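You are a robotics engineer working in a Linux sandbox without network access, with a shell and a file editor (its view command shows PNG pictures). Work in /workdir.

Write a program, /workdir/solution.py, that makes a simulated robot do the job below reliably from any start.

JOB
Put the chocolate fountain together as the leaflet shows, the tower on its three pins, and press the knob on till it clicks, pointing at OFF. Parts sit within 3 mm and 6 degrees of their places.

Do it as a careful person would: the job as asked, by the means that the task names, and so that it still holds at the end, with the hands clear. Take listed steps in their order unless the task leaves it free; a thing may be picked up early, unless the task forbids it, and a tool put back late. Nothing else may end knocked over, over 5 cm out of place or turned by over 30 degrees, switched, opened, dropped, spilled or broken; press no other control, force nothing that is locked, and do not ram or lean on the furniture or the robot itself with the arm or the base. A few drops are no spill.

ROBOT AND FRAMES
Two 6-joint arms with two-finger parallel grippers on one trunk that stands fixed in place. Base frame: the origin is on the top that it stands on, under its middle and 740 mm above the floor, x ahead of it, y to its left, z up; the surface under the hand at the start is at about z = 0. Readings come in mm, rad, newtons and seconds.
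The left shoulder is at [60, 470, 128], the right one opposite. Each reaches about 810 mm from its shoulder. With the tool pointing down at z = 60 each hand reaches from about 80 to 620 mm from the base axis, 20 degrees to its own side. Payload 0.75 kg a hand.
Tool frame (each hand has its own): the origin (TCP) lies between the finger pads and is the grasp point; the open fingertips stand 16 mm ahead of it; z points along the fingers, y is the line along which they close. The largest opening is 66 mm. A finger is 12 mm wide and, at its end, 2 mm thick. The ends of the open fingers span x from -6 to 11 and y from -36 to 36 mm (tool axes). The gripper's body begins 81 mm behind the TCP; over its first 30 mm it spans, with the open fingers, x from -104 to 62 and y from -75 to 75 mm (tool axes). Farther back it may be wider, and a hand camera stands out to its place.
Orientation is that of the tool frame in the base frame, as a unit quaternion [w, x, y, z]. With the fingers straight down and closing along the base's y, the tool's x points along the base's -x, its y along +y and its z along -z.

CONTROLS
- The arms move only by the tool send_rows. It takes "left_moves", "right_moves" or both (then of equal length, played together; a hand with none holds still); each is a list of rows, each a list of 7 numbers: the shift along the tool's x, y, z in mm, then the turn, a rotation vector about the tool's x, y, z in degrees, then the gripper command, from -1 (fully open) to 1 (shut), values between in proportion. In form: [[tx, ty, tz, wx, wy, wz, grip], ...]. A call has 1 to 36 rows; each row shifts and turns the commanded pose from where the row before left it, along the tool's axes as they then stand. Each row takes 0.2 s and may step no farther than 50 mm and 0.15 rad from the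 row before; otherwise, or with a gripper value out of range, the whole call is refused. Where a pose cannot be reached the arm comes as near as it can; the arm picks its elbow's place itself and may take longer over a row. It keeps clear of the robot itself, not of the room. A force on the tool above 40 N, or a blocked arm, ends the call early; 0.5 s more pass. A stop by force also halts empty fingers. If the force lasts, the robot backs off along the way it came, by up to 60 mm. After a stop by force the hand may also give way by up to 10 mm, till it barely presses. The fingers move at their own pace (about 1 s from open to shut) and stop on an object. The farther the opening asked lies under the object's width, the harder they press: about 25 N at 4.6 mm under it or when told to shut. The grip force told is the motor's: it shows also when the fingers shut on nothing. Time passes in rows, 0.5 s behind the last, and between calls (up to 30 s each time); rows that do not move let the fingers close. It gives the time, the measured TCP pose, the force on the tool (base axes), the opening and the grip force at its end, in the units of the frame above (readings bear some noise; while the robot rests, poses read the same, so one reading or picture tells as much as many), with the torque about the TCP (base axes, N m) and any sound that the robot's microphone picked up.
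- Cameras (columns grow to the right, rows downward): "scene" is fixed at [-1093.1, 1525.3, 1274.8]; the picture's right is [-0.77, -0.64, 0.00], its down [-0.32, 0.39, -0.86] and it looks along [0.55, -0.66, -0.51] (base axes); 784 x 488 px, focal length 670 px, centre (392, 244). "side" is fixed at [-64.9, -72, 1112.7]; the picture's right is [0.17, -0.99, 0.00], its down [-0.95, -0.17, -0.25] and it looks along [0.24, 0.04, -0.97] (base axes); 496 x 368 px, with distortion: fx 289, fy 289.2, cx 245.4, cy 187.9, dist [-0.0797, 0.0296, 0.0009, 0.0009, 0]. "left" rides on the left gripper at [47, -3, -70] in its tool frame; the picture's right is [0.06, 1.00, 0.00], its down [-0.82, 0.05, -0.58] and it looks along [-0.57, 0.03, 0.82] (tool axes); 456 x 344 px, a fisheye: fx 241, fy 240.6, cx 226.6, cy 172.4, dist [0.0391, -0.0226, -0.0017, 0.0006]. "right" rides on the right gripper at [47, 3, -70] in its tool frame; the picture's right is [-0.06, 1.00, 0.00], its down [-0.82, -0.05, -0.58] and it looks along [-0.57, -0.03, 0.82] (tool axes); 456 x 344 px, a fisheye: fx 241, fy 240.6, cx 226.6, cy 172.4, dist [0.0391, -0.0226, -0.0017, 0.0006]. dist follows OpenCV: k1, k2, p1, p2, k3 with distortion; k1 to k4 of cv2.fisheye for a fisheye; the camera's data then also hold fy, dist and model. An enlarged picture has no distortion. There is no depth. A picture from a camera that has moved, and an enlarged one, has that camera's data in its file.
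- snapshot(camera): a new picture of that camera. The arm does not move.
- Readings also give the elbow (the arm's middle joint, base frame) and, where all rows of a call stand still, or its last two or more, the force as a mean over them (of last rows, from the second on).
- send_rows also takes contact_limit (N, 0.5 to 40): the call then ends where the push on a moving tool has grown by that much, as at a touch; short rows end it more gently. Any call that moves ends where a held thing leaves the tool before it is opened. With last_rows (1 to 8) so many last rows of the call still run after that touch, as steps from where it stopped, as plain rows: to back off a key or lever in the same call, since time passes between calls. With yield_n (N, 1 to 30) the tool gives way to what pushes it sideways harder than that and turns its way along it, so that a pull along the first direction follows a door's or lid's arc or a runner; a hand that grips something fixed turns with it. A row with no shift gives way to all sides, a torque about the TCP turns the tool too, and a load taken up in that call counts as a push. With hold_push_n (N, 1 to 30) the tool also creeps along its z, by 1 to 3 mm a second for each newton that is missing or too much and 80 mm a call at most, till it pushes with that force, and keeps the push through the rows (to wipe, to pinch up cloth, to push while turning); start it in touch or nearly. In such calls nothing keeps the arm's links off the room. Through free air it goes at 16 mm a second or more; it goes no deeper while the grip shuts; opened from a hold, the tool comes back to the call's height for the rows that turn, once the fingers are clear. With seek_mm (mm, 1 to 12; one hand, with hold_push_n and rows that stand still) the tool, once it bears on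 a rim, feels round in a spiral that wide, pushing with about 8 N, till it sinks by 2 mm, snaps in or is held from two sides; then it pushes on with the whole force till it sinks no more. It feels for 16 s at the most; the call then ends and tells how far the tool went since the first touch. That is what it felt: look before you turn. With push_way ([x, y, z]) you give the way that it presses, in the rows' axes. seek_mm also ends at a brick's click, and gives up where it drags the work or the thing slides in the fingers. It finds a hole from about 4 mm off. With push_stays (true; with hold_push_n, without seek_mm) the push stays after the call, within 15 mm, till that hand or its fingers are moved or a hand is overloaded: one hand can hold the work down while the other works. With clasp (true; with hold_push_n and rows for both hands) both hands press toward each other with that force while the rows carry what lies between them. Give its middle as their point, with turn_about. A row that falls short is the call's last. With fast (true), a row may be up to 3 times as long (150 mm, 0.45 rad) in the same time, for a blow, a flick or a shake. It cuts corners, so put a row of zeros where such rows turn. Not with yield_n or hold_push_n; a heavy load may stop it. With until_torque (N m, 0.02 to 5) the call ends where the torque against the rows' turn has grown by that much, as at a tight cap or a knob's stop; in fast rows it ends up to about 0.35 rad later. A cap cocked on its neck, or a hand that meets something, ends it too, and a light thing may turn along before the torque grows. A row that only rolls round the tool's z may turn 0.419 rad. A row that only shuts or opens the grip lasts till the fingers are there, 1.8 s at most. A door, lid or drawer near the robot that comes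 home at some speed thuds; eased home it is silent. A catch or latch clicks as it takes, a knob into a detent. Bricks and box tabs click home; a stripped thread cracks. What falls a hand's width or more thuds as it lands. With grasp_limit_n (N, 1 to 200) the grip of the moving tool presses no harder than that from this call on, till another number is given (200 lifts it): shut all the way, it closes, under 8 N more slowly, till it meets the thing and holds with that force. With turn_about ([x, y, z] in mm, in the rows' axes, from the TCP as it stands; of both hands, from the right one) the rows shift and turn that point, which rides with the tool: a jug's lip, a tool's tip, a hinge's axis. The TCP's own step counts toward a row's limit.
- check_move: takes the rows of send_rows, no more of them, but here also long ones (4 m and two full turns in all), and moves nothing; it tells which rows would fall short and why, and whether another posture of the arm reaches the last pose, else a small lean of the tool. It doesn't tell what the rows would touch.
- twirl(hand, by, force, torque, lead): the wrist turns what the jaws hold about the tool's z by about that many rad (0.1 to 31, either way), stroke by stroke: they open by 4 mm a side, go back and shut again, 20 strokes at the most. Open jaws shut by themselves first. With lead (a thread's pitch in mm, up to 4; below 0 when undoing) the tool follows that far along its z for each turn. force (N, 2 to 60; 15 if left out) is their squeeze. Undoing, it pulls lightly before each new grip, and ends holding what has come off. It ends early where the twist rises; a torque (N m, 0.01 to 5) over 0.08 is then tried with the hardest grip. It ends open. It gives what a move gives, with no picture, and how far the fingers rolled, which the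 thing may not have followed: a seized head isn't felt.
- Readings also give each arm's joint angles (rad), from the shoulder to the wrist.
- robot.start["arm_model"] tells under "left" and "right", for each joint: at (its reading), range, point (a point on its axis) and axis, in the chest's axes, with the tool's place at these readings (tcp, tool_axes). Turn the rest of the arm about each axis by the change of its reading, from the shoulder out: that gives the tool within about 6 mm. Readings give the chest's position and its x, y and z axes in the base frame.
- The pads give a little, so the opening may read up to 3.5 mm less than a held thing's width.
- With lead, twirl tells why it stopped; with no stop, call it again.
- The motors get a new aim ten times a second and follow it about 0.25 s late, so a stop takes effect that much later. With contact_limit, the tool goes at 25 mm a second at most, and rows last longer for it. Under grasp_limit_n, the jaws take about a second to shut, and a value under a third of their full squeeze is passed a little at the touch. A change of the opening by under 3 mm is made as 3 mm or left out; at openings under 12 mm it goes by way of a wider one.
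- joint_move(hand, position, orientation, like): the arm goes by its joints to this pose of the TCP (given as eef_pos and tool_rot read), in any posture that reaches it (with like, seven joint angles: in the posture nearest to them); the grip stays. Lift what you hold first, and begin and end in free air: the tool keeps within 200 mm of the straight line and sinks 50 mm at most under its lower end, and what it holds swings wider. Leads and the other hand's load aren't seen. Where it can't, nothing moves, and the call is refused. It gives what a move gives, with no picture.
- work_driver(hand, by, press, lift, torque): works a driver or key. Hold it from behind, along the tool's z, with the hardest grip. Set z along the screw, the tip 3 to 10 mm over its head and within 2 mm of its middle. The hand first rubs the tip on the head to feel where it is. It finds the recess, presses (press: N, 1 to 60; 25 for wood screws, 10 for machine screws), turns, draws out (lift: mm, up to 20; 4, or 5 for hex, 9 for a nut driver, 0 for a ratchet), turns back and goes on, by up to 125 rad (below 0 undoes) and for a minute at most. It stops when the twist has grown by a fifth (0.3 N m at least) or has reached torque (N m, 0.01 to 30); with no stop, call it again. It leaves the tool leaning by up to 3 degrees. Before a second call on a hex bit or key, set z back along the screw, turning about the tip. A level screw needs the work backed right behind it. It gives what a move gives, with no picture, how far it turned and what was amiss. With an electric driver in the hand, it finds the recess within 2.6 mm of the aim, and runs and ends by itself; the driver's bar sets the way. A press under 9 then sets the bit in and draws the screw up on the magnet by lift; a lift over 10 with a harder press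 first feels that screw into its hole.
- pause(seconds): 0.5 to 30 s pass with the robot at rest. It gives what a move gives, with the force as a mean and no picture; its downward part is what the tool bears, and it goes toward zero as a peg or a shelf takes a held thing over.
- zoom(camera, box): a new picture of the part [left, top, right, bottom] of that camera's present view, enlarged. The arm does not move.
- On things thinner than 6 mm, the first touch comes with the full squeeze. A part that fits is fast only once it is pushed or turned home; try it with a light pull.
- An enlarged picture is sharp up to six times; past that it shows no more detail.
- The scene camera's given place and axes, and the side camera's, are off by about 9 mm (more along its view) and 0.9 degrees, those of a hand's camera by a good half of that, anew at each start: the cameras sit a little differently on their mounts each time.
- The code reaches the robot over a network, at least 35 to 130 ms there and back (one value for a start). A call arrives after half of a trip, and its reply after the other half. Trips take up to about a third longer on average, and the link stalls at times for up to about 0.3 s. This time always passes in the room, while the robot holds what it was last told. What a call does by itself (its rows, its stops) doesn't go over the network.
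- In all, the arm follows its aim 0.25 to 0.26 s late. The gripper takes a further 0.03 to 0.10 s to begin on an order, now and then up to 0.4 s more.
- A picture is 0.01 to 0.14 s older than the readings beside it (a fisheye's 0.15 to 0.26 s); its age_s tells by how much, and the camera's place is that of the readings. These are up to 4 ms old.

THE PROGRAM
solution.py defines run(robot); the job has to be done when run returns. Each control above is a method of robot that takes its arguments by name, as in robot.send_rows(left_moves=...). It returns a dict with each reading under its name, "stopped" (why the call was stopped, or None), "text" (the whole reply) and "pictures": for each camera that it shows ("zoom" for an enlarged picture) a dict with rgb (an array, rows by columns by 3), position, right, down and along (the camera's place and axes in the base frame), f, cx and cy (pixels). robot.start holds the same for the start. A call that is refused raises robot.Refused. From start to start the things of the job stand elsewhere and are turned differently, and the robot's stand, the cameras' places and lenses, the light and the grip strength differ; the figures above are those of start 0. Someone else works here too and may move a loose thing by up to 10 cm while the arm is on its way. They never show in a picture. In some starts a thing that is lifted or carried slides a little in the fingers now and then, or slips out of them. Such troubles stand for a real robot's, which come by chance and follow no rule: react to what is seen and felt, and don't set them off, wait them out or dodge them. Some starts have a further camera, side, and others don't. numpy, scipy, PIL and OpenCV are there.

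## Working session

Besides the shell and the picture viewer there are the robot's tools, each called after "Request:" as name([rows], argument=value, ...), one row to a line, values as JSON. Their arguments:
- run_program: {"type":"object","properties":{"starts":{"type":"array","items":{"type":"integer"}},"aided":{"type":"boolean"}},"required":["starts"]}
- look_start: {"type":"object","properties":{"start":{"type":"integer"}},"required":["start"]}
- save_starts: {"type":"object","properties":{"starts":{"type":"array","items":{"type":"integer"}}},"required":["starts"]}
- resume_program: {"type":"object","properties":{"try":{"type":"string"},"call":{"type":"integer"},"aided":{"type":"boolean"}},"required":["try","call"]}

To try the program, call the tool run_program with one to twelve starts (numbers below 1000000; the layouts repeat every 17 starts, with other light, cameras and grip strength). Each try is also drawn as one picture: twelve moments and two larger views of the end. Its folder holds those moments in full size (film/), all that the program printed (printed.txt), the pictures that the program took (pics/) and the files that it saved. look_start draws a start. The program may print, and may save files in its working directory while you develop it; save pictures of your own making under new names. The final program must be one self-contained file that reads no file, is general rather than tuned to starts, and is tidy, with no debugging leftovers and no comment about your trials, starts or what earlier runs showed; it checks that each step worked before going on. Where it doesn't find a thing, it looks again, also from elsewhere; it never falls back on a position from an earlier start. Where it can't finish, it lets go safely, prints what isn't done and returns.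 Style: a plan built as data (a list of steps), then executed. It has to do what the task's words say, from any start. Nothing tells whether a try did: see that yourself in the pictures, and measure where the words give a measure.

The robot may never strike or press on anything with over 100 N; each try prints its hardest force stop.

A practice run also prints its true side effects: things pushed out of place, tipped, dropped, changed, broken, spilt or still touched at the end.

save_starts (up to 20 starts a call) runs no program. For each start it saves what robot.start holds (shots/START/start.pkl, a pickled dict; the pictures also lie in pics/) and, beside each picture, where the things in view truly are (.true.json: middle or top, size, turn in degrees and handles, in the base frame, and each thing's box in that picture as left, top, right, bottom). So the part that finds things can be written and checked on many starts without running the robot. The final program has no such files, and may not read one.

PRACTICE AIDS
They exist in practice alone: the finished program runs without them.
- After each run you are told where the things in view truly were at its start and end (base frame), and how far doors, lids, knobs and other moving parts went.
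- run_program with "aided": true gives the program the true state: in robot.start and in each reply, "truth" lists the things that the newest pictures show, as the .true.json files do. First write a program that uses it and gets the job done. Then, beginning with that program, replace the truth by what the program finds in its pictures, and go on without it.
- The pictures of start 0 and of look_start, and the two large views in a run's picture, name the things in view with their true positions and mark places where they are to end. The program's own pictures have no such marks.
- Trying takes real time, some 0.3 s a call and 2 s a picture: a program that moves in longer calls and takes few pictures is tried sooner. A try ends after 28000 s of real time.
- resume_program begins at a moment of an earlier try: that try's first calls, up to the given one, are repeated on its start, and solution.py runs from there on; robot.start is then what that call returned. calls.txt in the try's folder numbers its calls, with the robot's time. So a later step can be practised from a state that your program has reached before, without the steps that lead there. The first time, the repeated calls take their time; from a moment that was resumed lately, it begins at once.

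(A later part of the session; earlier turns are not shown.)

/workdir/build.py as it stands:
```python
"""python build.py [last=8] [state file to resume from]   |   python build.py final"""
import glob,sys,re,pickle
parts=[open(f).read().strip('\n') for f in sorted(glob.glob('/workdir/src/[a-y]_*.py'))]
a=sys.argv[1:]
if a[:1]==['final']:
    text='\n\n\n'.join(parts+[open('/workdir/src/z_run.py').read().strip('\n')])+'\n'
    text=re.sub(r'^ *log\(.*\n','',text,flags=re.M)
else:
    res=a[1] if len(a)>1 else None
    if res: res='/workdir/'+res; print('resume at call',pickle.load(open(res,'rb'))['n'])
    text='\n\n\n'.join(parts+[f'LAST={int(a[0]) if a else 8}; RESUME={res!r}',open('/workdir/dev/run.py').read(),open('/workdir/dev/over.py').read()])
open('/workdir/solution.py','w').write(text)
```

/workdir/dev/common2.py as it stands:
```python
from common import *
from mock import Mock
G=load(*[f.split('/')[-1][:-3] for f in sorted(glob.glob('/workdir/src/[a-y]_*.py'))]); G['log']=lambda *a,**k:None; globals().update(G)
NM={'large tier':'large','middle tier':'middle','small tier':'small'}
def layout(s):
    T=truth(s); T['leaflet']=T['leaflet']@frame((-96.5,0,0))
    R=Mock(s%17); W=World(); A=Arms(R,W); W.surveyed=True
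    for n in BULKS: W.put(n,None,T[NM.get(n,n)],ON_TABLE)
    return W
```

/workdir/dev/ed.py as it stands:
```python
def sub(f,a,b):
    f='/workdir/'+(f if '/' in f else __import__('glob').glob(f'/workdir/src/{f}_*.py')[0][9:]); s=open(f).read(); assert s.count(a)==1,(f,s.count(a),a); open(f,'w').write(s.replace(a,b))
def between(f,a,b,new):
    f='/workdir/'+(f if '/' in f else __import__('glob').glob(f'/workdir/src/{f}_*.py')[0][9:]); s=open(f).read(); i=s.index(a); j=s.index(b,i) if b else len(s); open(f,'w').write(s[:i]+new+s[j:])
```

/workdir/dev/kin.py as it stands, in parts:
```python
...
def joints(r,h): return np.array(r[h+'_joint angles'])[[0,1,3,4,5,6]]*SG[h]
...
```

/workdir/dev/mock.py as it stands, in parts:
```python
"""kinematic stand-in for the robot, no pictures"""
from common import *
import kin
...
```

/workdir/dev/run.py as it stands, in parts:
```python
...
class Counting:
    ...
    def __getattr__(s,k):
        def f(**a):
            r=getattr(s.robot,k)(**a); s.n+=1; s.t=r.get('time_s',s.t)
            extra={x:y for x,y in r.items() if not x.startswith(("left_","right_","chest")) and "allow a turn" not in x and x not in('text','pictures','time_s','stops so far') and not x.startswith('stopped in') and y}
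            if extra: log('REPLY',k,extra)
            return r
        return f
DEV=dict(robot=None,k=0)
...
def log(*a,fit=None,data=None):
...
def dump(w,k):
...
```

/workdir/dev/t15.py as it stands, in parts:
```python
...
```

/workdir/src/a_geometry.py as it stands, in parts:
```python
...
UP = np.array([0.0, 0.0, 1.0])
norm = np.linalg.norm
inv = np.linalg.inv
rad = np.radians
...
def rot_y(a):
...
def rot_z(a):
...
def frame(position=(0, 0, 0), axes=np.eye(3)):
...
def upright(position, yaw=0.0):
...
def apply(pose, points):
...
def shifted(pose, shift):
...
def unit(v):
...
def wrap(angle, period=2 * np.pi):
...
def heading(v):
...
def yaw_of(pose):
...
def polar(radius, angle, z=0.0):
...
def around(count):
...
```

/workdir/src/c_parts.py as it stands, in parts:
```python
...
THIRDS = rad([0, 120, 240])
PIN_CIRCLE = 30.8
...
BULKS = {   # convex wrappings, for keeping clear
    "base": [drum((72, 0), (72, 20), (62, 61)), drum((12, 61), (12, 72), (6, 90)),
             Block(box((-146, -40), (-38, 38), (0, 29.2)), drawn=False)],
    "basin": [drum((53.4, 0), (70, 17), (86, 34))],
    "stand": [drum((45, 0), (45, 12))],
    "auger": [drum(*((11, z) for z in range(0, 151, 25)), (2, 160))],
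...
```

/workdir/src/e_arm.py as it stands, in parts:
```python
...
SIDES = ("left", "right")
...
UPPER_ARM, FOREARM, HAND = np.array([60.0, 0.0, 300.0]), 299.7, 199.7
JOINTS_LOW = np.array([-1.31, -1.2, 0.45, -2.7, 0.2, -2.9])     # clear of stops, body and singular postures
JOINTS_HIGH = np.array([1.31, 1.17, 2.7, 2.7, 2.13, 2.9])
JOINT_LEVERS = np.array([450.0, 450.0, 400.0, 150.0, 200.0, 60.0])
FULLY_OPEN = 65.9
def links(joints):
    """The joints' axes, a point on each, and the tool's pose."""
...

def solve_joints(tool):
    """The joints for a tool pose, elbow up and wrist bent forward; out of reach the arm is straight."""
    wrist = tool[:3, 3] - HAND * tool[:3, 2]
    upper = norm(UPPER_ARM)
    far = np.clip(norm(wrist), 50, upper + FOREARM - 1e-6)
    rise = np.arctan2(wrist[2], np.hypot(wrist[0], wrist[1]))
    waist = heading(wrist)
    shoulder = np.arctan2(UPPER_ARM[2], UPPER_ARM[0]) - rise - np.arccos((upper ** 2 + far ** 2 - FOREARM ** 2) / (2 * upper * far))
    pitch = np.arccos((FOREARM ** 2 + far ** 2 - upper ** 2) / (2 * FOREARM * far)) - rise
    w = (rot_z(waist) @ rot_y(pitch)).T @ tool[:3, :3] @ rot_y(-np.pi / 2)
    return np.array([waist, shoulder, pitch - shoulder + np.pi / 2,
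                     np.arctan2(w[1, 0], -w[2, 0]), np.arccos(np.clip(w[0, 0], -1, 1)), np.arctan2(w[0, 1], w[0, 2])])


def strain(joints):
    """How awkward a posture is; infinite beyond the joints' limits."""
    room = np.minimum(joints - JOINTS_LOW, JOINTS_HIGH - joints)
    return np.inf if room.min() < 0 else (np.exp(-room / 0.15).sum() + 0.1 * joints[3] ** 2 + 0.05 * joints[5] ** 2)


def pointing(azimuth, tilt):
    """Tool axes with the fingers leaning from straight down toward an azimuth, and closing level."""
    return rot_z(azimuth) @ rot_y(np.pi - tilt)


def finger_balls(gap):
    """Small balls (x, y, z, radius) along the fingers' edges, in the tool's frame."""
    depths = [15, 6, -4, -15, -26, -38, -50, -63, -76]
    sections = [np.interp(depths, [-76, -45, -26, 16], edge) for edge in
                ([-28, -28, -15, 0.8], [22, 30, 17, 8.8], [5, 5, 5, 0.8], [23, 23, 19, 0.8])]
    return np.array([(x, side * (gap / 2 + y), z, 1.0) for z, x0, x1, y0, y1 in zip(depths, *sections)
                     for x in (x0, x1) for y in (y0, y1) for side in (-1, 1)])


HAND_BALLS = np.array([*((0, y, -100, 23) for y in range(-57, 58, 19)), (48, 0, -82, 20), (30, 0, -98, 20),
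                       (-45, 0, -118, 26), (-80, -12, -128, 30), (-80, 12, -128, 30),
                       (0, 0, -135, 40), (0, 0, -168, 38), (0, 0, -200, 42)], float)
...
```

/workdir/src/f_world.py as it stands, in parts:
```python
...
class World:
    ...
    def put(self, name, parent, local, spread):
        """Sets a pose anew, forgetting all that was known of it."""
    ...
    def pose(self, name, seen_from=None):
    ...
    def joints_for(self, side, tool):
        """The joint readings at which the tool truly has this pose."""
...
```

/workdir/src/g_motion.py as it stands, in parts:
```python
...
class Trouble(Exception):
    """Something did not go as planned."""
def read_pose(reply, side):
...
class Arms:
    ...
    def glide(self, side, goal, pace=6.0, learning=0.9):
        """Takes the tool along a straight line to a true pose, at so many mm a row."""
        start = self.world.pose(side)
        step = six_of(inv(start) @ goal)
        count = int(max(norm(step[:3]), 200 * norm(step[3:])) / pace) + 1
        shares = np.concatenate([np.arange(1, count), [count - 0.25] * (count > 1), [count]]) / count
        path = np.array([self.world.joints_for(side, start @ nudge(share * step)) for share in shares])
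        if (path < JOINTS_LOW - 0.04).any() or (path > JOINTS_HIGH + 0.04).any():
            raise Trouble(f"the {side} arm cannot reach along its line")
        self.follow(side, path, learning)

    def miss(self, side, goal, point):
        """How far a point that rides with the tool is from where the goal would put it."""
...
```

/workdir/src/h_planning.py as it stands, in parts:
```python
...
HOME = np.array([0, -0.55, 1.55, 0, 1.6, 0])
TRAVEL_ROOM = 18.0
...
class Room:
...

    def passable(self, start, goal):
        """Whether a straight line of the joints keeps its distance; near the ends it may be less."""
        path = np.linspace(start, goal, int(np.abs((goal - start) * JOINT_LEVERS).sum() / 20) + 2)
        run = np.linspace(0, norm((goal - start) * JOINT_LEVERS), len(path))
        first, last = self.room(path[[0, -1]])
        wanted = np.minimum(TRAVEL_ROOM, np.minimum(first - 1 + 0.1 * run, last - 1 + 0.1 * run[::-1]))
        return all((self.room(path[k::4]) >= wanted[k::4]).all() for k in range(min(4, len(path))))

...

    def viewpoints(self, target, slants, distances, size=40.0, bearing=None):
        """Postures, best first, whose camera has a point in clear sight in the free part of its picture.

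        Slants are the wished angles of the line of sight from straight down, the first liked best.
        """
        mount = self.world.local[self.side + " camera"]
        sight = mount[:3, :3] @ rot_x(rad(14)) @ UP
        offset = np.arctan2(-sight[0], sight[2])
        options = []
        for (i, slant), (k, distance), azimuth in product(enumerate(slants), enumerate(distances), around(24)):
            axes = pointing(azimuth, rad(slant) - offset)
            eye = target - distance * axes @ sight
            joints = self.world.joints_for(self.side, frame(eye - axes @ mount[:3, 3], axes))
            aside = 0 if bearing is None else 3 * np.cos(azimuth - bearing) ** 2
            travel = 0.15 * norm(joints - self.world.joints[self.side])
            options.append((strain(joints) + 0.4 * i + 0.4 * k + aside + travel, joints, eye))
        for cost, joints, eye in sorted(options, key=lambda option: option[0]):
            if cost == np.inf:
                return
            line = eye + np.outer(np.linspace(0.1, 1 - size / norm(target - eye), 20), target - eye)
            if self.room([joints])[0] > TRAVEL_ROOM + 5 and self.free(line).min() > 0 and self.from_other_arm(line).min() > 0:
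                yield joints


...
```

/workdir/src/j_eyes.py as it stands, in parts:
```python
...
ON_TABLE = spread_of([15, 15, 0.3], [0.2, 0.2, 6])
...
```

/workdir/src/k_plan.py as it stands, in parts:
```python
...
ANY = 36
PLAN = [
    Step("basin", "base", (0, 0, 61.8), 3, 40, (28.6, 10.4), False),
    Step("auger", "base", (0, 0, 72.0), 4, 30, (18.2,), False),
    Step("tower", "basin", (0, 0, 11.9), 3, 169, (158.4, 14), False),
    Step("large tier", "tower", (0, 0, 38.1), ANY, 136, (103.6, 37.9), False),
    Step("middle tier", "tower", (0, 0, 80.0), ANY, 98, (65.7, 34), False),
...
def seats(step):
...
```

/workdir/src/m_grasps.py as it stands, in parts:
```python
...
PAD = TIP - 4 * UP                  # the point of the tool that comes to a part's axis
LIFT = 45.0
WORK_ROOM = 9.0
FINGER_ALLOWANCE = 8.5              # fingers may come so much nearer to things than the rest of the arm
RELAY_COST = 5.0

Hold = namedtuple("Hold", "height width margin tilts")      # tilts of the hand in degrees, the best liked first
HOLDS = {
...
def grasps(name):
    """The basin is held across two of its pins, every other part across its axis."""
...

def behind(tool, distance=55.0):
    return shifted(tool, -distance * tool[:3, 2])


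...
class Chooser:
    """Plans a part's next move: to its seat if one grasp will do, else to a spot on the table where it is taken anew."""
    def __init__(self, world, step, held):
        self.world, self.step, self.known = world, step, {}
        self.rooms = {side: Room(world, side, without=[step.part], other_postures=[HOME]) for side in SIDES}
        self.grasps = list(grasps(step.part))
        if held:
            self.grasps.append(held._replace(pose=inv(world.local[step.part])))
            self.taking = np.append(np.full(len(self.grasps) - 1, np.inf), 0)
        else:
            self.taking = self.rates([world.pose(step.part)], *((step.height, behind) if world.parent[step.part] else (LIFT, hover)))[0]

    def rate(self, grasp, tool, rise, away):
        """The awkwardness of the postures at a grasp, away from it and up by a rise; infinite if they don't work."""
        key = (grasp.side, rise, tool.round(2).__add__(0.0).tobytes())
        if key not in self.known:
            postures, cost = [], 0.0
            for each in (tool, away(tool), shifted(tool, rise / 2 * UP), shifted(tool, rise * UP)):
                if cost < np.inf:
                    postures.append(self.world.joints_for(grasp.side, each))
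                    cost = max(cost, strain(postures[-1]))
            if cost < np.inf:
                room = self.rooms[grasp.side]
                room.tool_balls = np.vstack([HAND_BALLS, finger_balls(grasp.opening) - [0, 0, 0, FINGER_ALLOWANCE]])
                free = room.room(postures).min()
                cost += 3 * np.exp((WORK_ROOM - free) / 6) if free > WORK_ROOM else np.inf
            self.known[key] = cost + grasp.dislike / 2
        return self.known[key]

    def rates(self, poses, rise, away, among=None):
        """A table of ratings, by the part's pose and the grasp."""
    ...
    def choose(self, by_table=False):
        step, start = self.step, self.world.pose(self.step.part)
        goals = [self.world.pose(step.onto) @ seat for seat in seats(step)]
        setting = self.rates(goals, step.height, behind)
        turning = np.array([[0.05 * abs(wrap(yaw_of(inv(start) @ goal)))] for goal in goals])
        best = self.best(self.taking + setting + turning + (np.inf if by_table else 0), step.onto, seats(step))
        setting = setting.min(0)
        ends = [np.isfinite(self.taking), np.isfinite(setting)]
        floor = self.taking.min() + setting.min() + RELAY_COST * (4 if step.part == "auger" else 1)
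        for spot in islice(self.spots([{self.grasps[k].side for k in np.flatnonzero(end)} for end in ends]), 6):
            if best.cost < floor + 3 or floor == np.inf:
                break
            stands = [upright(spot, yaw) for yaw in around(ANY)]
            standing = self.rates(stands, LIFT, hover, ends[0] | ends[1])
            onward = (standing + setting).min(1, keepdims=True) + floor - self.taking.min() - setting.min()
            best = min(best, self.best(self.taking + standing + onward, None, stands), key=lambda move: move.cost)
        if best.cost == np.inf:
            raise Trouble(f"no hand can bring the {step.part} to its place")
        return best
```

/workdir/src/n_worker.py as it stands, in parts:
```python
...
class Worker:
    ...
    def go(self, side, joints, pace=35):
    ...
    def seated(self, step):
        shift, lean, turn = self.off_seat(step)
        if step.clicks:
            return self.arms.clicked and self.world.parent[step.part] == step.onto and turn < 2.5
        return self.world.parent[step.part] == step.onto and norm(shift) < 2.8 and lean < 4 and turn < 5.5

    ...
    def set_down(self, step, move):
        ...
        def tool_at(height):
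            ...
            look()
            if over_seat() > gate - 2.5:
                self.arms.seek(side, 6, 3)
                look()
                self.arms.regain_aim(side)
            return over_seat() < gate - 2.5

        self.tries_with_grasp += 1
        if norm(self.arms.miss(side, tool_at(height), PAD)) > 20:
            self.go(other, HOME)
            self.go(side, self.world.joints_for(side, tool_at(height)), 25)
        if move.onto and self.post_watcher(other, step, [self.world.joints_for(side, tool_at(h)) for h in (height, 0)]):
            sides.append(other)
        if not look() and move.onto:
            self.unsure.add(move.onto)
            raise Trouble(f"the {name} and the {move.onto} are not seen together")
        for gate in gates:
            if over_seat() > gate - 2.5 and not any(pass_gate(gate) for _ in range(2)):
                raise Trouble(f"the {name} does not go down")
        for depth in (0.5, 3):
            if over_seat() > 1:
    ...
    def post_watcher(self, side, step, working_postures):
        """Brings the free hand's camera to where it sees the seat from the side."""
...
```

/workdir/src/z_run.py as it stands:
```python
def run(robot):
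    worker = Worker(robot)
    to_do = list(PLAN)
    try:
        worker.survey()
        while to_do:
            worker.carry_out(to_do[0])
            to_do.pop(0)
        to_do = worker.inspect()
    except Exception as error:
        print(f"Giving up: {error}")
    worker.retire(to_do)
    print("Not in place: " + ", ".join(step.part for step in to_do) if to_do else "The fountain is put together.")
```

```bash
cd /workdir/dev; cat > t23.py <<'E'
from common2 import *
W=layout(3)
goal=W.pose('base')@seats(PLAN[-1])[0]; ax=W.pose('base')[:3,3]
def basin(p):
    r=norm(p[:,:2]-ax[:2],axis=1); z=p[:,2]-61.8
    prof=np.array([(54.2,0),(86,33.7)]); t=np.linspace(0,1,60)[:,None]; q=prof[0]+t*(prof[1]-prof[0])
    d=cdist(np.column_stack([r,z]),q).min(1)
    inside=(z>0)&(z<34)&(r<54.2+z*31.8/33.7)
    return np.where(inside,-d,d)
def dense(gap):
    depths=np.arange(15,-77,-2)
    sections=[np.interp(depths,[-76,-45,-26,16],e) for e in ([-29,-29,-16,-0.2],[22,31,18,9.8],[4,4,4,0],[24,24,20,1])]
    return np.array([(x,side*(gap/2+y),z) for z,x0,x1,y0,y1 in zip(depths,*sections) for x in np.linspace(x0,x1,9) for y in (y0,y1) for side in (-1,1)])
F=dense(27.5)
for flip,tilts in ((0,(30,40,45,50,55,58,60)),(1,(40,45,50,53))):
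  for tilt in tilts:
    for az in (-78,-80):
        A=pointing(rad(az+180*flip),rad(tilt*(1-2*flip))); tool=frame(goal[:3,3]+11.5*UP-A@PAD,A)
        j=W.joints_for('left',tool)
        print(flip,tilt,az,j,np.array([basin(apply(shifted(tool,h*UP),F)).min() for h in (0,4,8,12,16,22,30,40,50)]))
E
python t23.py
```

```text
0 30 -78 [-1.33 -0.01  2.32 -0.05  0.31  0.08] [-5.02 -5.18 -3.94 -2.69 -1.82 -1.53  0.97  4.42  7.97]
0 30 -80 [-1.32 -0.01  2.32 -0.13  0.32  0.19] [-5.46 -5.44 -4.21 -2.93 -2.47 -1.68  0.72  4.33  7.86]
0 40 -78 [-1.32 -0.04  2.45 -0.62  0.04  0.65] [-3.41 -2.41 -1.72 -2.34 -1.48 -0.28  2.17  5.08  8.23]
0 40 -80 [-1.31 -0.04  2.45 -1.03  0.07  1.1 ] [-3.99 -2.97 -2.4  -2.84 -1.91 -0.45  1.78  4.8   7.88]
0 45 -78 [-1.32 -0.04  2.51 -2.91  0.12  2.94] [-1.25 -2.25 -1.46 -0.8  -0.55  0.63  2.53  5.36  8.28]
0 45 -80 [-1.3  -0.04  2.51 -2.6   0.13  2.68] [-1.97 -2.93 -2.14 -1.55 -1.25  0.51  2.05  4.92  7.85]
0 50 -78 [-1.32 -0.02  2.57 -3.02  0.28  3.06] [-0.42  0.21  0.77 -0.42 -0.19  1.07  2.98  5.62  8.3 ]
0 50 -80 [-1.29 -0.02  2.57 -2.86  0.28  2.94] [-1.25 -0.66 -0.23 -1.16 -0.68  0.4   2.47  5.12  7.74]
0 55 -78 [-1.32  0.01  2.62 -3.06  0.44  3.09] [1.54 1.47 1.63 1.2  1.12 2.08 3.6  5.94 8.25]
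0 55 -80 [-1.29  0.01  2.62 -2.94  0.45  3.02] [ 0.17  0.54  0.76  0.55 -0.25  1.34  2.94  5.27  7.65]
0 58 -78 [-1.32  0.03  2.65 -3.07  0.55  3.1 ] [3.38 2.9  2.52 2.27 2.19 2.6  3.94 6.06 8.25]
0 58 -80 [-1.29  0.03  2.64 -2.96  0.55  3.05] [1.9  1.45 1.15 1.08 1.16 1.62 3.26 5.42 7.58]
0 60 -78 [-1.32  0.05  2.66 -3.07  0.62  3.11] [4.41 3.92 3.53 3.25 2.78 3.13 4.15 6.16 8.23]
0 60 -80 [-1.28  0.05  2.66 -2.97  0.62  3.06] [2.81 2.43 2.2  1.93 1.51 2.12 3.42 5.49 7.55]
1 40 -78 [-1.32 -0.04  2.48 -1.5   0.02 -1.62] [-1.9  -0.99 -0.29 -0.9  -0.15  0.37  2.1   5.06  8.23]
1 40 -80 [-1.3  -0.04  2.48 -1.51  0.06 -1.56] [-2.68 -1.71 -0.82 -1.62 -0.82 -0.24  1.59  4.74  7.88]
1 45 -78 [-1.32 -0.03  2.54 -2.95  0.15 -0.16] [ 0.91 -0.19  0.62  0.5   0.33  0.95  2.78  5.36  8.28]
1 45 -80 [-1.3  -0.03  2.54 -2.7   0.17 -0.36] [-0.31 -1.07 -0.43  0.5  -0.52 -0.28  2.16  4.94  7.86]
1 50 -78 [-1.32 -0.01  2.6  -3.04  0.32 -0.07] [1.76 1.6  1.73 1.9  1.68 1.99 3.24 5.66 8.29]
1 50 -80 [-1.29 -0.01  2.59 -2.89  0.32 -0.17] [0.69 0.19 0.71 1.05 0.52 0.96 2.49 5.11 7.76]
1 53 -78 [-1.32  0.01  2.62 -3.05  0.42 -0.05] [3.33 3.27 2.97 2.8  2.8  2.8  3.71 5.8  8.27]
1 53 -80 [-1.29  0.01  2.62 -2.93  0.42 -0.13] [1.84 1.85 1.52 1.42 1.59 1.68 2.89 5.22 7.7 ]
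```

```bash
cd /workdir/dev; cat > t24.py <<'E'
from common2 import *
for s,dx,dy,turn in [(3,0,0,-15),(3,0,0,-20),(3,0,0,-25),(3,20,0,-20),(3,30,0,-15),(3,35,0,-20),(3,40,0,0),(3,40,0,-10),(3,25,25,-15),(1,0,0,0),(1,0,0,-15),(8,0,0,0),(0,0,0,0)]:
    W=layout(s)
    W.put('base',None,shifted(W.pose('base'),(dx,dy,0))@upright(0*UP,rad(turn)),ON_TABLE)
    for st in PLAN[:-1]: W.put(st.part,None,W.pose(st.onto)@upright(st.seat,0),ON_TABLE)
    step=PLAN[-1]; C=Chooser(W,step,None); goal=W.pose('base')@seats(step)[0]
    r=C.rates([goal],step.height,behind)[0]
    out=[]
    for k in np.argsort(r)[:3]:
        if r[k]<np.inf:
            g=C.grasps[k]; t=goal@g.pose; j=W.joints_for(g.side,t); out.append(f"{g.side} {r[k]:.1f} z{t[:3,2]} w{j[0]:.2f} j4 {j[4]:.2f}")
    print(s,dx,dy,turn,goal[:2,3],np.isfinite(r).sum(),out)
E
python t24.py
```

```text
3 0 0 -15 [151.72 129.01] 0 []
3 0 0 -20 [154.66 138.34] 0 []
3 0 0 -25 [158.4  147.38] 1 ['left 5.3 z[ 0.06 -0.7  -0.71] w-1.12 j4 0.27']
3 20 0 -20 [174.66 138.34] 1 ['left 5.0 z[ 0.07 -0.06 -1.  ] w-1.27 j4 0.90']
3 30 0 -15 [181.72 129.01] 2 ['left 4.8 z[ 0.09  0.01 -1.  ] w-1.29 j4 0.98', 'left 4.9 z[ 0.07 -0.05 -1.  ] w-1.27 j4 0.91']
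3 35 0 -20 [189.66 138.34] 10 ['left 3.0 z[ 0.15 -0.09 -0.98] w-1.28 j4 0.83', 'left 3.1 z[ 0.29 -0.5  -0.82] w-1.27 j4 0.22', 'left 3.3 z[ 0.13 -0.11 -0.98] w-1.26 j4 0.80']
3 40 0 0 [187.9 100. ] 2 ['left 4.8 z[ 0.08  0.03 -1.  ] w-1.30 j4 1.05', 'left 4.9 z[ 0.08 -0.03 -1.  ] w-1.29 j4 0.97']
3 40 0 -10 [189.6  119.47] 2 ['left 4.7 z[ 0.09  0.02 -1.  ] w-1.28 j4 1.00', 'left 4.8 z[ 0.08 -0.04 -1.  ] w-1.26 j4 0.93']
3 25 25 -15 [176.72 154.01] 2 ['left 4.8 z[ 0.09  0.01 -1.  ] w-1.28 j4 0.95', 'left 4.8 z[ 0.07 -0.05 -1.  ] w-1.26 j4 0.89']
1 0 0 0 [197.9 150. ] 6 ['left 2.8 z[ 0.17 -0.03 -0.98] w-1.27 j4 0.88', 'left 3.0 z[ 0.17 -0.   -0.98] w-1.28 j4 0.92', 'left 3.1 z[ 0.16 -0.06 -0.98] w-1.26 j4 0.85']
1 0 0 -15 [201.72 179.01] 16 ['left 2.2 z[ 0.21 -0.15 -0.97] w-1.22 j4 0.70', 'left 2.3 z[ 0.3  -0.3  -0.91] w-1.23 j4 0.49', 'left 2.3 z[ 0.23 -0.11 -0.97] w-1.25 j4 0.74']
8 0 0 0 [247.9   0. ] 16 ['left 2.8 z[ 0.17 -0.03 -0.98] w-1.26 j4 1.13', 'right 2.8 z[ 0.17  0.03 -0.98] w1.26 j4 1.13', 'left 2.8 z[ 0.17  0.03 -0.98] w-1.27 j4 1.23']
0 0 0 0 [247.9 100. ] 25 ['left 2.0 z[ 0.24 -0.09 -0.97] w-1.21 j4 0.84', 'left 2.1 z[ 0.25 -0.04 -0.97] w-1.22 j4 0.89', 'left 2.1 z[ 0.24  0.09 -0.97] w-1.24 j4 1.08']
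```

```bash
cd /workdir/dev && python - <<'E'
from ed import *
sub('e','''JOINTS_LOW = np.array([-1.31, -1.2, 0.45, -2.7, 0.2, -2.9])     # clear of stops, body and singular postures
JOINTS_HIGH = np.array([1.31, 1.17, 2.7, 2.7, 2.13, 2.9])
''','''JOINTS_LOW = np.array([-1.31, -1.2, 0.45, -2.5, 0.2, -2.9])     # clear of stops, body and singular postures
JOINTS_HIGH = np.array([1.31, 1.17, 2.85, 2.5, 2.13, 2.9])
BACKWARD_LOW = np.array([-1.31, -1.2, 0.45, -0.5, -1.2, -2.9])  # the same with the wrist bent backward
BACKWARD_HIGH = np.array([1.31, 1.17, 2.85, 0.5, -0.2, 2.9])
''')
between('e','def solve_joints','def pointing','''def solve_joints(tool):
    """The joints for a tool pose, elbow up. The wrist bends backward only where that saves it half a roll."""
    wrist = tool[:3, 3] - HAND * tool[:3, 2]
    upper = norm(UPPER_ARM)
    far = np.clip(norm(wrist), 50, upper + FOREARM - 1e-6)
    rise = np.arctan2(wrist[2], np.hypot(wrist[0], wrist[1]))
    waist = heading(wrist)
    shoulder = np.arctan2(UPPER_ARM[2], UPPER_ARM[0]) - rise - np.arccos((upper ** 2 + far ** 2 - FOREARM ** 2) / (2 * upper * far))
    pitch = np.arccos((FOREARM ** 2 + far ** 2 - upper ** 2) / (2 * FOREARM * far)) - rise
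    w = (rot_z(waist) @ rot_y(pitch)).T @ tool[:3, :3] @ rot_y(-np.pi / 2)
    roll, bend, spin = np.arctan2(w[1, 0], -w[2, 0]), np.arccos(np.clip(w[0, 0], -1, 1)), np.arctan2(w[0, 1], w[0, 2])
    if abs(roll) > 2.57:
        roll, bend, spin = wrap(roll + np.pi), -bend, wrap(spin + np.pi)
    return np.array([waist, shoulder, pitch - shoulder + np.pi / 2, roll, bend, spin])


def limits(joints):
    return (JOINTS_LOW, JOINTS_HIGH) if joints[4] > 0 else (BACKWARD_LOW, BACKWARD_HIGH)


def leeway(joints):
    """How far each joint is from its limits."""
    low, high = limits(joints)
    return np.minimum(joints - low, high - joints)


def strain(joints):
    """How awkward a posture is; infinite beyond the joints' limits."""
    room = leeway(joints)
    return np.inf if room.min() < 0 else np.exp(-room / 0.15).sum() + 0.1 * joints[3] ** 2 + 0.05 * joints[5] ** 2 + 4 * (joints[4] < 0)


''')
sub('g','''        if (path < JOINTS_LOW - 0.04).any() or (path > JOINTS_HIGH + 0.04).any():
''','''        if min(leeway(joints).min() for joints in path) < -0.04 or (path[:, 4] * self.world.joints[side][4] < 0).any():
''')
between('h','    def passable','    def viewpoints','''    def passable(self, start, goal, distance):
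        """Whether a straight line of the joints keeps a distance; near the ends it may be less."""
        path = np.linspace(start, goal, int(np.abs((goal - start) * JOINT_LEVERS).sum() / 20) + 2)
        run = np.linspace(0, norm((goal - start) * JOINT_LEVERS), len(path))
        first, last = self.room(path[[0, -1]])
        wanted = np.minimum(distance, np.minimum(first - 1 + 0.1 * run, last - 1 + 0.1 * run[::-1]))
        return all((self.room(path[k::4]) >= wanted[k::4]).all() for k in range(min(4, len(path))))

    def exits(self, joints):
        """Postures above, behind and around one, to go by."""
        tool = links(joints)[2]
        back = -unit(tool[:3, 3] * [1, 1, 0])
        shifts = [up * UP + way * back for up, way in ((50, 0), (110, 0), (110, 60), (190, 20), (190, 120), (280, 100))]
        shifts += [polar(reach, a, up) for reach, up in ((45, 10), (90, 70)) for a in around(8)] + [-70 * tool[:3, 2]]
        return [solve_joints(shifted(tool, shift)) for shift in shifts]

    def route(self, goal):
        """The stops of a clear way from the present joints to a goal, as wide a one as there is."""
        start = self.world.joints[self.side]
        if self.passable(start, goal, TRAVEL_ROOM):
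            return [goal]
        detours = np.random.default_rng(0).normal([0, -0.45, 0, 0, 0, 0], [0.35, 0.25, 0.3, 0.3, 0.3, 0.3], (30, 6)) + (start + goal) / 2
        stops = np.array([np.clip(stop, *limits(stop)) for stop in (*self.exits(start), *self.exits(goal), *detours, HOME)])
        for distance in (TRAVEL_ROOM, 11, 5):
            way = self.shortest_way(np.vstack([start, goal, stops[self.room(stops) > distance]]), distance)
            if way is not None:
                return way
        raise Trouble(f"no clear way for the {self.side} arm")

    def shortest_way(self, stops, distance):
        """From the first stop to the second; legs are checked as the shortest way needs them."""
        lengths, clear = cdist(stops * JOINT_LEVERS, stops * JOINT_LEVERS) + 100, set()
        while True:
            distances, onward = dijkstra(lengths, indices=1, return_predecessors=True)
            if distances[0] == np.inf:
                return None
            way = [0]
            while way[-1] != 1:
                leg = way[-1], onward[way[-1]]
                if leg not in clear and not self.passable(*stops[list(leg)], distance):
                    lengths[leg] = lengths[leg[::-1]] = np.inf
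                    break
                clear.add(leg)
                way.append(leg[1])
            else:
                return stops[way[1:]]

''')
E
cat ed.py; python t20.py | grep -c "no clear"
```

```text
def sub(f,a,b):
    f='/workdir/'+(f if '/' in f else __import__('glob').glob(f'/workdir/src/{f}_*.py')[0][9:]); s=open(f).read(); assert s.count(a)==1,(f,s.count(a),a); open(f,'w').write(s.replace(a,b))
def between(f,a,b,new):
    f='/workdir/'+(f if '/' in f else __import__('glob').glob(f'/workdir/src/{f}_*.py')[0][9:]); s=open(f).read(); i=s.index(a); j=s.index(b,i) if b else len(s); open(f,'w').write(s[:i]+new+s[j:])
1
```

```bash
cd /workdir/dev && python - <<'E'
from ed import *
between('m','Hold = namedtuple','def behind','''# A hold: the height and width at which the pads close, how much wider they open, and the tilts of the hand
# in degrees, the best liked first. It is tried from so many sides and needs so much room.
Hold = namedtuple("Hold", "height width margin tilts sides room", defaults=(ANY, 9.0))
HOLDS = {
    "basin": [Hold(18.5, 59.1, 7, (10, 0, 20, -10, -20))],
    "auger": [Hold(130.0, 21.0, 22, (20, 30, 10, 40, 50))],
    "tower": [Hold(152.0, 30.7, 22, (30, 40, 20, 50, 60)), Hold(119.0, 36.9, 22, (40, 50, 60))],
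    "large tier": [Hold(34.5, 51.0, 15, (40, 35, 45, 50, -40, -50))],
    "middle tier": [Hold(30.5, 45.0, 20, (35, 30, 40, 45, 50, -40, -50))],
    "small tier": [Hold(26.5, 39.0, 22, (25, 15, 35, 45, 50, -30, -45))],
    "crown": [Hold(25.0, 58.0, 8, (20, 10, 30, 40, 50, -30))],
    "knob": [Hold(11.5, 28.6, 12, (25, 35, -15, 20, -25, -10, 45, -5))],
}
CRAMPED_HOLDS = {"knob": [Hold(11.5, 28.6, 5, (57, 55), 180, 4.0)]}     # from the side, under the basin's rim

Grasp = namedtuple("Grasp", "side pose width opening room dislike")     # the pose is the tool's, in the part's frame
Move = namedtuple("Move", "cost grasp onto seat")                       # onto None is the table


def grasps(name, holds):
    """The basin is held across two of its pins, every other part across its axis."""
    for k, hold in enumerate(holds):
        if name == "basin":
            lines = [(polar(-PIN_CIRCLE / 2, pin), pin + flip) for pin in THIRDS for flip in (0, np.pi)]
        else:
            lines = [(0 * UP, azimuth) for azimuth in around(hold.sides)]
        for (i, tilt), (middle, azimuth) in product(enumerate(hold.tilts), lines):
            axes = pointing(azimuth, rad(tilt))
            pose = frame(middle + hold.height * UP - axes @ PAD, axes)
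            if min((block.distance(apply(pose, HAND_BALLS[:, :3])) - HAND_BALLS[:, 3]).min() for block in BULKS[name]) > 4:
                opening = min(FULLY_OPEN, hold.width + hold.margin)
                yield from (Grasp(side, pose, hold.width, opening, hold.room, 0.25 * i + 0.5 * k) for side in SIDES)


''')
sub('m','WORK_ROOM = 9.0\n','')
between('m','        self.grasps = list(grasps','        if held:','''        self.grasps = list(grasps(step.part, HOLDS[step.part]))
        self.seats = seats(step) + [upright(step.seat, rad(yaw)) for yaw in (-1.5, 1.5, -3, 3) if held and step.clicks]
        self.goals = [world.pose(step.onto) @ seat for seat in self.seats]
        if step.part in CRAMPED_HOLDS and np.isinf(self.rates(self.goals[:1], step.height, behind)).all():
            self.grasps += [grasp for grasp in grasps(step.part, CRAMPED_HOLDS[step.part])
                            if self.rate(grasp, self.goals[0] @ grasp.pose, step.height, behind) < np.inf]
''')
sub('m','key = (grasp.side, rise, tool.round(2).__add__(0.0).tobytes())','key = (grasp.side, grasp.room, rise, *tool[:3].round(2).ravel().tolist())')
sub('m','''                free = room.room(postures).min()
                cost += 3 * np.exp((WORK_ROOM - free) / 6) if free > WORK_ROOM else np.inf
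''','''                spare = room.room(postures).min() - grasp.room
                cost += 3 * np.exp(-spare / 6) if spare > 0 else np.inf
''')
between('m','        goals = [self.world.pose(step.onto) @ seat for seat in seats(step)]','        setting = setting.min(0)','''        askew = np.array([[40 * abs(wrap(yaw_of(seat), 2 * np.pi / step.turns))] for seat in self.seats])
        turning = np.array([[0.05 * abs(wrap(yaw_of(inv(start) @ goal)))] for goal in self.goals])
        setting = self.rates(self.goals, step.height, behind) + askew
        best = self.best(self.taking + setting + turning + (np.inf if by_table else 0), step.onto, self.seats)
''')
sub('n','and turn < 2.5','and turn < 3.8')
sub('n','''        if norm(self.arms.miss(side, tool_at(height), PAD)) > 20:
            self.go(other, HOME)
            self.go(side, self.world.joints_for(side, tool_at(height)), 25)
        if move.onto and self.post_watcher(other, step, [self.world.joints_for(side, tool_at(h)) for h in (height, 0)]):
''','''        first = behind(tool_at(0)) if step.clicks and move.onto else tool_at(height)
        if norm(self.arms.miss(side, first, PAD)) > 20:
            self.go(other, HOME)
            self.go(side, self.world.joints_for(side, first), 25)
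        if move.onto and self.post_watcher(other, step, [self.world.joints_for(side, tool) for tool in (first, tool_at(0))]):
''')
E
timeout 550 python t15.py 3 1 10 8 0 14
```

```text
3 7 ba:l1.2t10 au:l0.2t20 to:l0.5t30 la:r1.8t40 mi:r1.6t35 sm:r3.2t50 cr:r3.3t40 kn:l18.2t25>(505,440) kn:l9.5t55
1 6 ba:l0.9t10 au:l0.1t20 to:l0.5t30 la:l1.8t40 mi:l2.1t30 sm:r2.8t50 cr:r2.3t50 kn:l13.2t25>(470,475) kn:l4.7t-10
10 4 ba:l0.9t10 au:l0.1t20 to:l0.5t30 la:l1.9t40 mi:l0.9t35 sm:r2.8t50 cr:r2.4t50 kn:l5.0t-10
8 7 ba:l1.0t10 au:l0.3t20 to:l1.2t40 la:r1.4t40 mi:r0.9t35 sm:r2.0t25 cr:r1.2t30 kn:l12.7t25>(400,405) kn:l4.6t-10
0 4 ba:l0.8t10 au:l0.1t20 to:l0.8t40 la:l1.8t40 mi:l1.1t35 sm:r2.1t45 cr:r2.3t50 kn:l4.0t25
14 5 ba:l0.8t10 au:l0.1t20 to:l0.7t30 la:l1.5t40 mi:l1.1t35 sm:l2.1t35 cr:r6.2t20>(365,-85) cr:l0.8t20 kn:l4.0t25
```

```bash
cd /workdir; python build.py
```

```text
(no output)
```

Request:
run_program(starts=[224,222])

```text
start 224: the program ran to its end; ended at 826 s after 391 calls; force stops 0; side effects: none; picture: runs/025_start224/film.png
truly, at the start (base frame, mm): fountain basin middle [191.0, 312.0, 17.0], turned 172.0 degrees; fountain auger middle [356.0, 250.0, 92.0], turned -70.0 degrees; fountain tower middle [448.0, 374.0, 83.0], turned 73.0 degrees; large fountain tier middle [144.0, -57.0, 19.0], turned 173.0 degrees; middle fountain tier middle [289.0, -104.0, 17.0], turned -77.0 degrees; small fountain tier middle [-6.0, -144.0, 15.0], turned 162.0 degrees; fountain crown middle [116.0, -331.0, 14.0], turned 98.0 degrees; fountain knob middle [47.0, 212.0, 9.0], turned 50.0 degrees; auger stand middle [356.0, 250.0, 13.0], turned -70.0 degrees; leaflet middle [514.0, -267.0, 133.0], turned -87.0 degrees; fountain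 base middle [223.0, 100.0, 45.0], turned -90.0 degrees
truly, at the end (base frame, mm): fountain basin middle [261.0, 100.0, 79.0], turned 150.0 degrees; fountain auger middle [260.0, 100.0, 152.0], turned -90.0 degrees; fountain tower middle [261.0, 100.0, 157.0], turned 30.0 degrees; large fountain tier middle [260.0, 100.0, 131.0], turned 124.0 degrees; middle fountain tier middle [261.0, 99.0, 171.0], turned -108.0 degrees; small fountain tier middle [261.0, 100.0, 207.0], turned 91.0 degrees; fountain crown middle [261.0, 100.0, 242.0], turned -13.0 degrees; fountain knob middle [148.0, 99.0, 39.0], turned -96.0 degrees; leaflet middle [514.0, -267.0, 133.0], turned -87.0 degrees
basin: the basin is not where it was
knob: no hand can bring the knob to its place
knob: no hand can bring the knob to its place
knob: no hand can bring the knob to its place
knob: no hand can bring the knob to its place
knob: no hand can bring the knob to its place
knob: no hand can bring the knob to its place
<run_path>.Trouble: the knob does not come to its place
NOT DONE ['knob']

start 222: the program ran to its end; ended at 734 s after 351 calls; force stops 0; side effects: none; picture: runs/025_start222/film.png
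truly, at the start (base frame, mm): fountain basin middle [305.0, 447.0, 17.0], turned 149.0 degrees; fountain auger middle [395.0, 275.0, 92.0], turned -90.0 degrees; fountain tower middle [531.0, 248.0, 83.0], turned -102.0 degrees; large fountain tier middle [174.0, -37.0, 19.0], turned 173.0 degrees; middle fountain tier middle [327.0, -35.0, 17.0], turned -108.0 degrees; small fountain tier middle [96.0, -179.0, 15.0], turned -150.0 degrees; fountain crown middle [381.0, -180.0, 14.0], turned 70.0 degrees; fountain knob middle [66.0, 162.0, 9.0], turned -27.0 degrees; auger stand middle [395.0, 275.0, 13.0], turned -90.0 degrees; fountain base middle [273.0, 150.0, 45.0], turned -90.0 degrees; leaflet middle [558.0, -95.0, 133.0], turned -92.0 degrees
truly, at the end (base frame, mm): fountain basin middle [310.0, 150.0, 79.0], turned 150.0 degrees; fountain auger middle [310.0, 150.0, 152.0], turned -90.0 degrees; fountain tower middle [310.0, 149.0, 157.0], turned -90.0 degrees; large fountain tier middle [310.0, 149.0, 131.0], turned -156.0 degrees; middle fountain tier middle [309.0, 149.0, 171.0], turned -167.0 degrees; small fountain tier middle [310.0, 150.0, 207.0], turned 130.0 degrees; fountain crown middle [310.0, 149.0, 242.0], turned 51.0 degrees; fountain knob middle [198.0, 150.0, 39.0], turned -89.0 degrees
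```

```bash
cd /workdir; sed -n '/STATE 7/,$p' runs/025_start224/log.txt | cut -c1-190 | head -70
```

```text
321 STATE 7 t 642.70 cpu 46.77
324 . measure knob left True 0.62 175 2.00 [ 1.04 -0.97 -1.19 -0.36 -0.21  0.03] #230
324 turn knob [0.09 0.09 0.1  0.1  0.   0.11 0.   0.1  0.12 0.12 0.15 0.25 0.28 0.9  0.93 0.93 0.89 0.12 0.13 0.14 0.13 0.11 0.09 0.05 0.11 0.09 0.12 0.11 0.08 0.09 0.06 0.11 0.08 0.11 0.11 
324 . measure knob left True 0.64 203 1.50 [ 0.03  0.42 -0.67  0.13  0.36 -0.64] #232
324 move knob left 18.78 None [505. 405.   0.] [-0.42 -0.06 -0.91]
327 . measure knob left True 0.66 170 1.50 [-0.14  0.32 -1.28 -0.05  0.12 -0.1 ] #233
329 . measure knob left True 0.65 179 1.70 [-0.56  0.76 -0.73  0.1   0.19 -0.1 ] #234
334 . measure knob left True 0.66 177 1.00 [ 0.36  0.56 -0.42  0.26 -0.06 -0.14] #235
335 gap knob 27.90 28.60
337 . calm knob 0.66 0.66 0.61 [ 0.43  0.87 -0.45  0.42 -0.27 -0.88]
337 . measure knob left True 0.66 156 0.60 [ 0.37  0.8  -0.39  0.27 -0.24 -0.59] #236
341 . calm knob 0.62 0.66 1.26 [-0.2   0.03 -0.06  0.28  1.95  1.26]
341 . measure knob left True 0.62 128 1.30 [-0.03  0.01 -0.05  0.03  0.84  0.6 ] #237
341 look True [-1.14 -0.4  42.32  0.04  1.05  0.38] 27.90
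343 . calm knob 0.63 0.64 0.30 [-0.4  -0.22  0.2  -0.25  1.78  2.06]
343 . measure knob left True 0.63 129 0.30 [-0.11 -0.07  0.05  0.01  0.37  0.38] #238
343 look True [-0.19 -0.61 -0.61 -0.21  0.27  0.51] 27.90
346 . measure knob left True 0.67 150 0.80 [-0.08 -0.28  0.26  0.5  -1.89 -0.77] #239
346 look True [-0.28 -0.85 -0.41  0.27 -1.48 -0.16] 40.80
346 move knob left 9.78 base [-112.1    0.    30.3] [ 0.01 -0.82 -0.57]
350 . measure knob left True 0.60 165 2.40 [-0.08 -0.36 -0.05  1.03  0.85  0.53] #240
352 . measure knob left True 0.64 183 2.00 [-0.05  0.86  0.23  0.37  0.6  -0.45] #241
354 . measure knob left True 0.70 182 1.20 [ 0.1   0.3  -0.03  0.44  0.22 -0.11] #242
355 gap knob 27.90 28.60
357 . calm knob 0.72 0.72 0.60 [-0.28  0.13  0.37 -1.08 -0.1  -0.52]
357 . measure knob left True 0.72 167 0.60 [-0.28  0.12  0.36 -1.03 -0.12 -0.32] #243
363 . calm knob 0.70 0.71 0.25 [ 0.12 -0.06 -0.11  0.47  0.09  0.05]
363 . measure knob left True 0.70 128 0.30 [ 0.12 -0.1  -0.1   0.27  0.09  0.05] #244
363 . measure base left True 0.83 191 4.00 [ 0.29  0.24  0.66 -0.73 -0.14 -0.1 ] #245
364 . measure base right True 0.87 26 0.10 [ 0.27 -0.04 -0.2  -0.01 -0.07 -0.01] #246
364 . measure knob right True 0.63 94 1.40 [ 0.36 -0.02 -0.2   0.03 -0.01 -2.85] #247
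364 look True [-7.91 43.62 31.86  0.71  0.33 -1.47] 27.90
366 . calm knob 0.69 0.63 0.12 [-0.29  0.21 -0.61  2.75  2.75  0.09]
366 . measure knob left True 0.69 128 0.10 [-0.    0.05 -0.02  0.2   0.09  0.02] #248
366 . measure base left True 0.77 121 3.50 [ 0.17 -0.68  0.65 -0.6  -0.24  0.14] #249
367 . measure base right True 0.75 131 0.60 [-0.53  0.16 -0.11 -0.1  -0.02  0.11] #250
367 . measure knob right True 0.51 81 0.80 [-0.51  0.48 -0.02  0.04 -0.27  1.02] #251
367 look True [-0.62  2.45 14.66  0.75  0.23  0.63] 27.90
372 at gate [-1.2  -0.43 12.82  0.14  0.23 -0.23]
375 . calm knob 0.73 0.76 4.64 [-0.12  1.04  0.11  2.64  0.34 -0.12]
375 . measure knob left True 0.73 126 4.60 [ 0.09  0.04 -0.02  1.4   0.17 -0.03] #252
375 . measure base left True 0.72 114 3.60 [-0.   -0.09  0.71 -0.63 -0.17  0.1 ] #253
376 . measure base right True 0.73 190 2.40 [-0.19  0.87  0.56  0.05 -0.23  0.15] #254
376 . measure knob right True 0.56 80 1.70 [-0.03  0.71 -0.29  0.36 -0.36  0.74] #255
376 look True [-0.41  0.31  3.89  1.48  0.41  0.32] 27.50
378 . calm knob 0.74 0.76 1.51 [-0.1   0.58  0.02  1.55  0.28 -0.11]
378 . measure knob left True 0.74 126 1.50 [-0.06  0.1   0.01  0.81  0.12 -0.03] #256
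378 . measure base left True 0.75 113 3.10 [ 0.25  0.04  0.15 -0.59 -0.14  0.13] #257
379 . measure base right True 0.72 203 0.90 [-0.24  0.15  0.26  0.05 -0.07  0.22] #258
379 . measure knob right True 0.58 77 1.20 [-0.5   0.27  0.01  0.35 -0.19  0.64] #259
379 look True [-0.04 -0.5   0.52  0.79  0.09  0.39] 27.50
382 REPLY send_rows {'heard': 'snap'}
386 . measure knob left True 0.70 152 1.20 [-0.63  1.6   0.86  1.27  0.58 -1.97] #260
386 . measure base left True 0.82 176 2.10 [-0.11 -0.28  0.17 -0.51 -0.07  0.15] #261
387 . measure base right True 0.72 214 2.90 [-0.33 -0.31  0.23 -0.01 -0.01  0.46] #262
387 . measure knob right True 0.53 82 10.30 [-0.95  3.74  1.36  0.94 -0.08 -4.64] #263
387 look True [-0.5  -0.84 -0.76  0.26  0.05 -5.65] 34.00
387 TROUBLE no hand can bring the knob to its place
387 TROUBLE no hand can bring the knob to its place
387 TROUBLE no hand can bring the knob to its place
387 TROUBLE no hand can bring the knob to its place
387 TROUBLE no hand can bring the knob to its place
387 TROUBLE no hand can bring the knob to its place
387 Traceback (most recent call last):
  File "solution.py", line 1962, in run
    todo=PLAN[k:]; dump(w,k); w.carry_out(PLAN[k]); log('RESULT',PLAN[k].part,*w.off_seat(PLAN[k]))
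                              ~~~~~~~~~~~^^^^^^^^^
  File "solution.py", line 1876, in carry_out
    raise Trouble(f"the {step.part} does not come to its place")
<run_path>.Trouble: the knob does not come to its place
```

```bash
cd /workdir; sed -n 374,388p runs/025_start224/calls.txt | cut -c1-260; ls runs/025_start224 | head -30; cd dev; python f.py 025_start224 255 259 260 263 2>&1 | tail -1; cat f.py
```

```text
374 783.4 s send_rows
375 783.5 s zoom
376 784.0 s zoom
377 786.0 s send_rows
378 786.1 s zoom
379 786.5 s zoom
380 789.0 s send_rows
381 791.1 s send_rows
382 793.4 s send_rows
383 794.2 s joint_move
384 795.6 s send_rows
385 799.0 s send_rows
386 799.1 s zoom
387 799.4 s zoom
388 812.7 s send_rows
calls.txt
film
film.png
fits
fits.pkl
log.txt
moves.pkl
pics
printed.txt
solution.py
state0.pkl
state1.pkl
state2.pkl
state3.pkl
state4.pkl
state5.pkl
state6.pkl
state7.pkl
"""sheet of fit overlays: python dev/f.py RUN ids..."""
from common import *
d=glob.glob(f'/workdir/runs/{sys.argv[1]}*')[0]; ids=[]
for a in sys.argv[2:]: ids+=list(range(int(a.split('-')[0]),int(a.split('-')[-1])+1))
sheet([cv2.imread(f'{d}/fits/{k:03d}.jpg')[:,:,::-1] for k in ids],'a',4 if len(ids)>6 else 3)
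```

```bash
cd /workdir/dev; python f.py 025_start224 254 255 256 259 260 263
```

```text
(no output)
```

View /workdir/v/a.png

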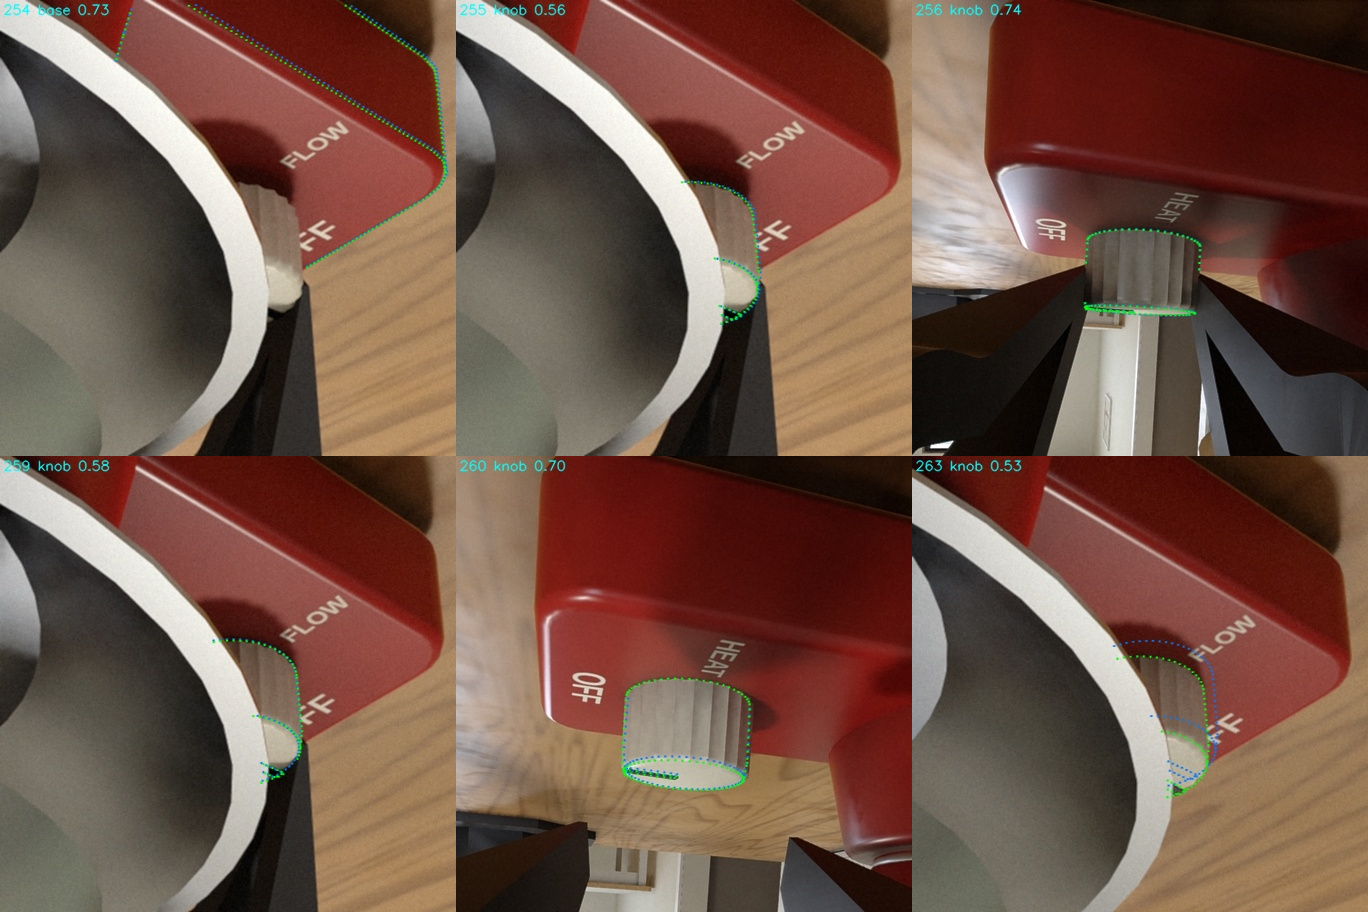

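```bash
cd /workdir/dev && python - <<'E'
from ed import *
sub('dev/run.py','''            if extra: log('REPLY',k,extra)
''','''            tr=extra.pop('truth',None)
            if extra: log('REPLY',k,extra)
            if tr and DEV.get('part'):
                for t in (tr['things'] if isinstance(tr,dict) else tr):
                    if DEV['part'].split()[0] in t['name'] and 'stand' not in t['name']: log('TRUE',t['name'],t['centre'],t['yaw'])
            if k in('send_rows','joint_move') and DEV.get('trace'): log('POSE',k,r[DEV['trace']+'_eef_pos'],round(np.degrees(heading(read_pose(r,DEV['trace'])[:3,1])),1),r[DEV['trace']+'_ft_force'],r[DEV['trace']+'_finger_gap'])
''')
sub('dev/run.py','''todo=PLAN[k:]; dump(w,k);''','''todo=PLAN[k:]; DEV['part']=PLAN[k].part; dump(w,k);''')
E
cd ..; echo "DEV['trace']='left'" > dev/over.py; python build.py 8 runs/025_start224/state7.pkl
```

```text
resume at call 321
```

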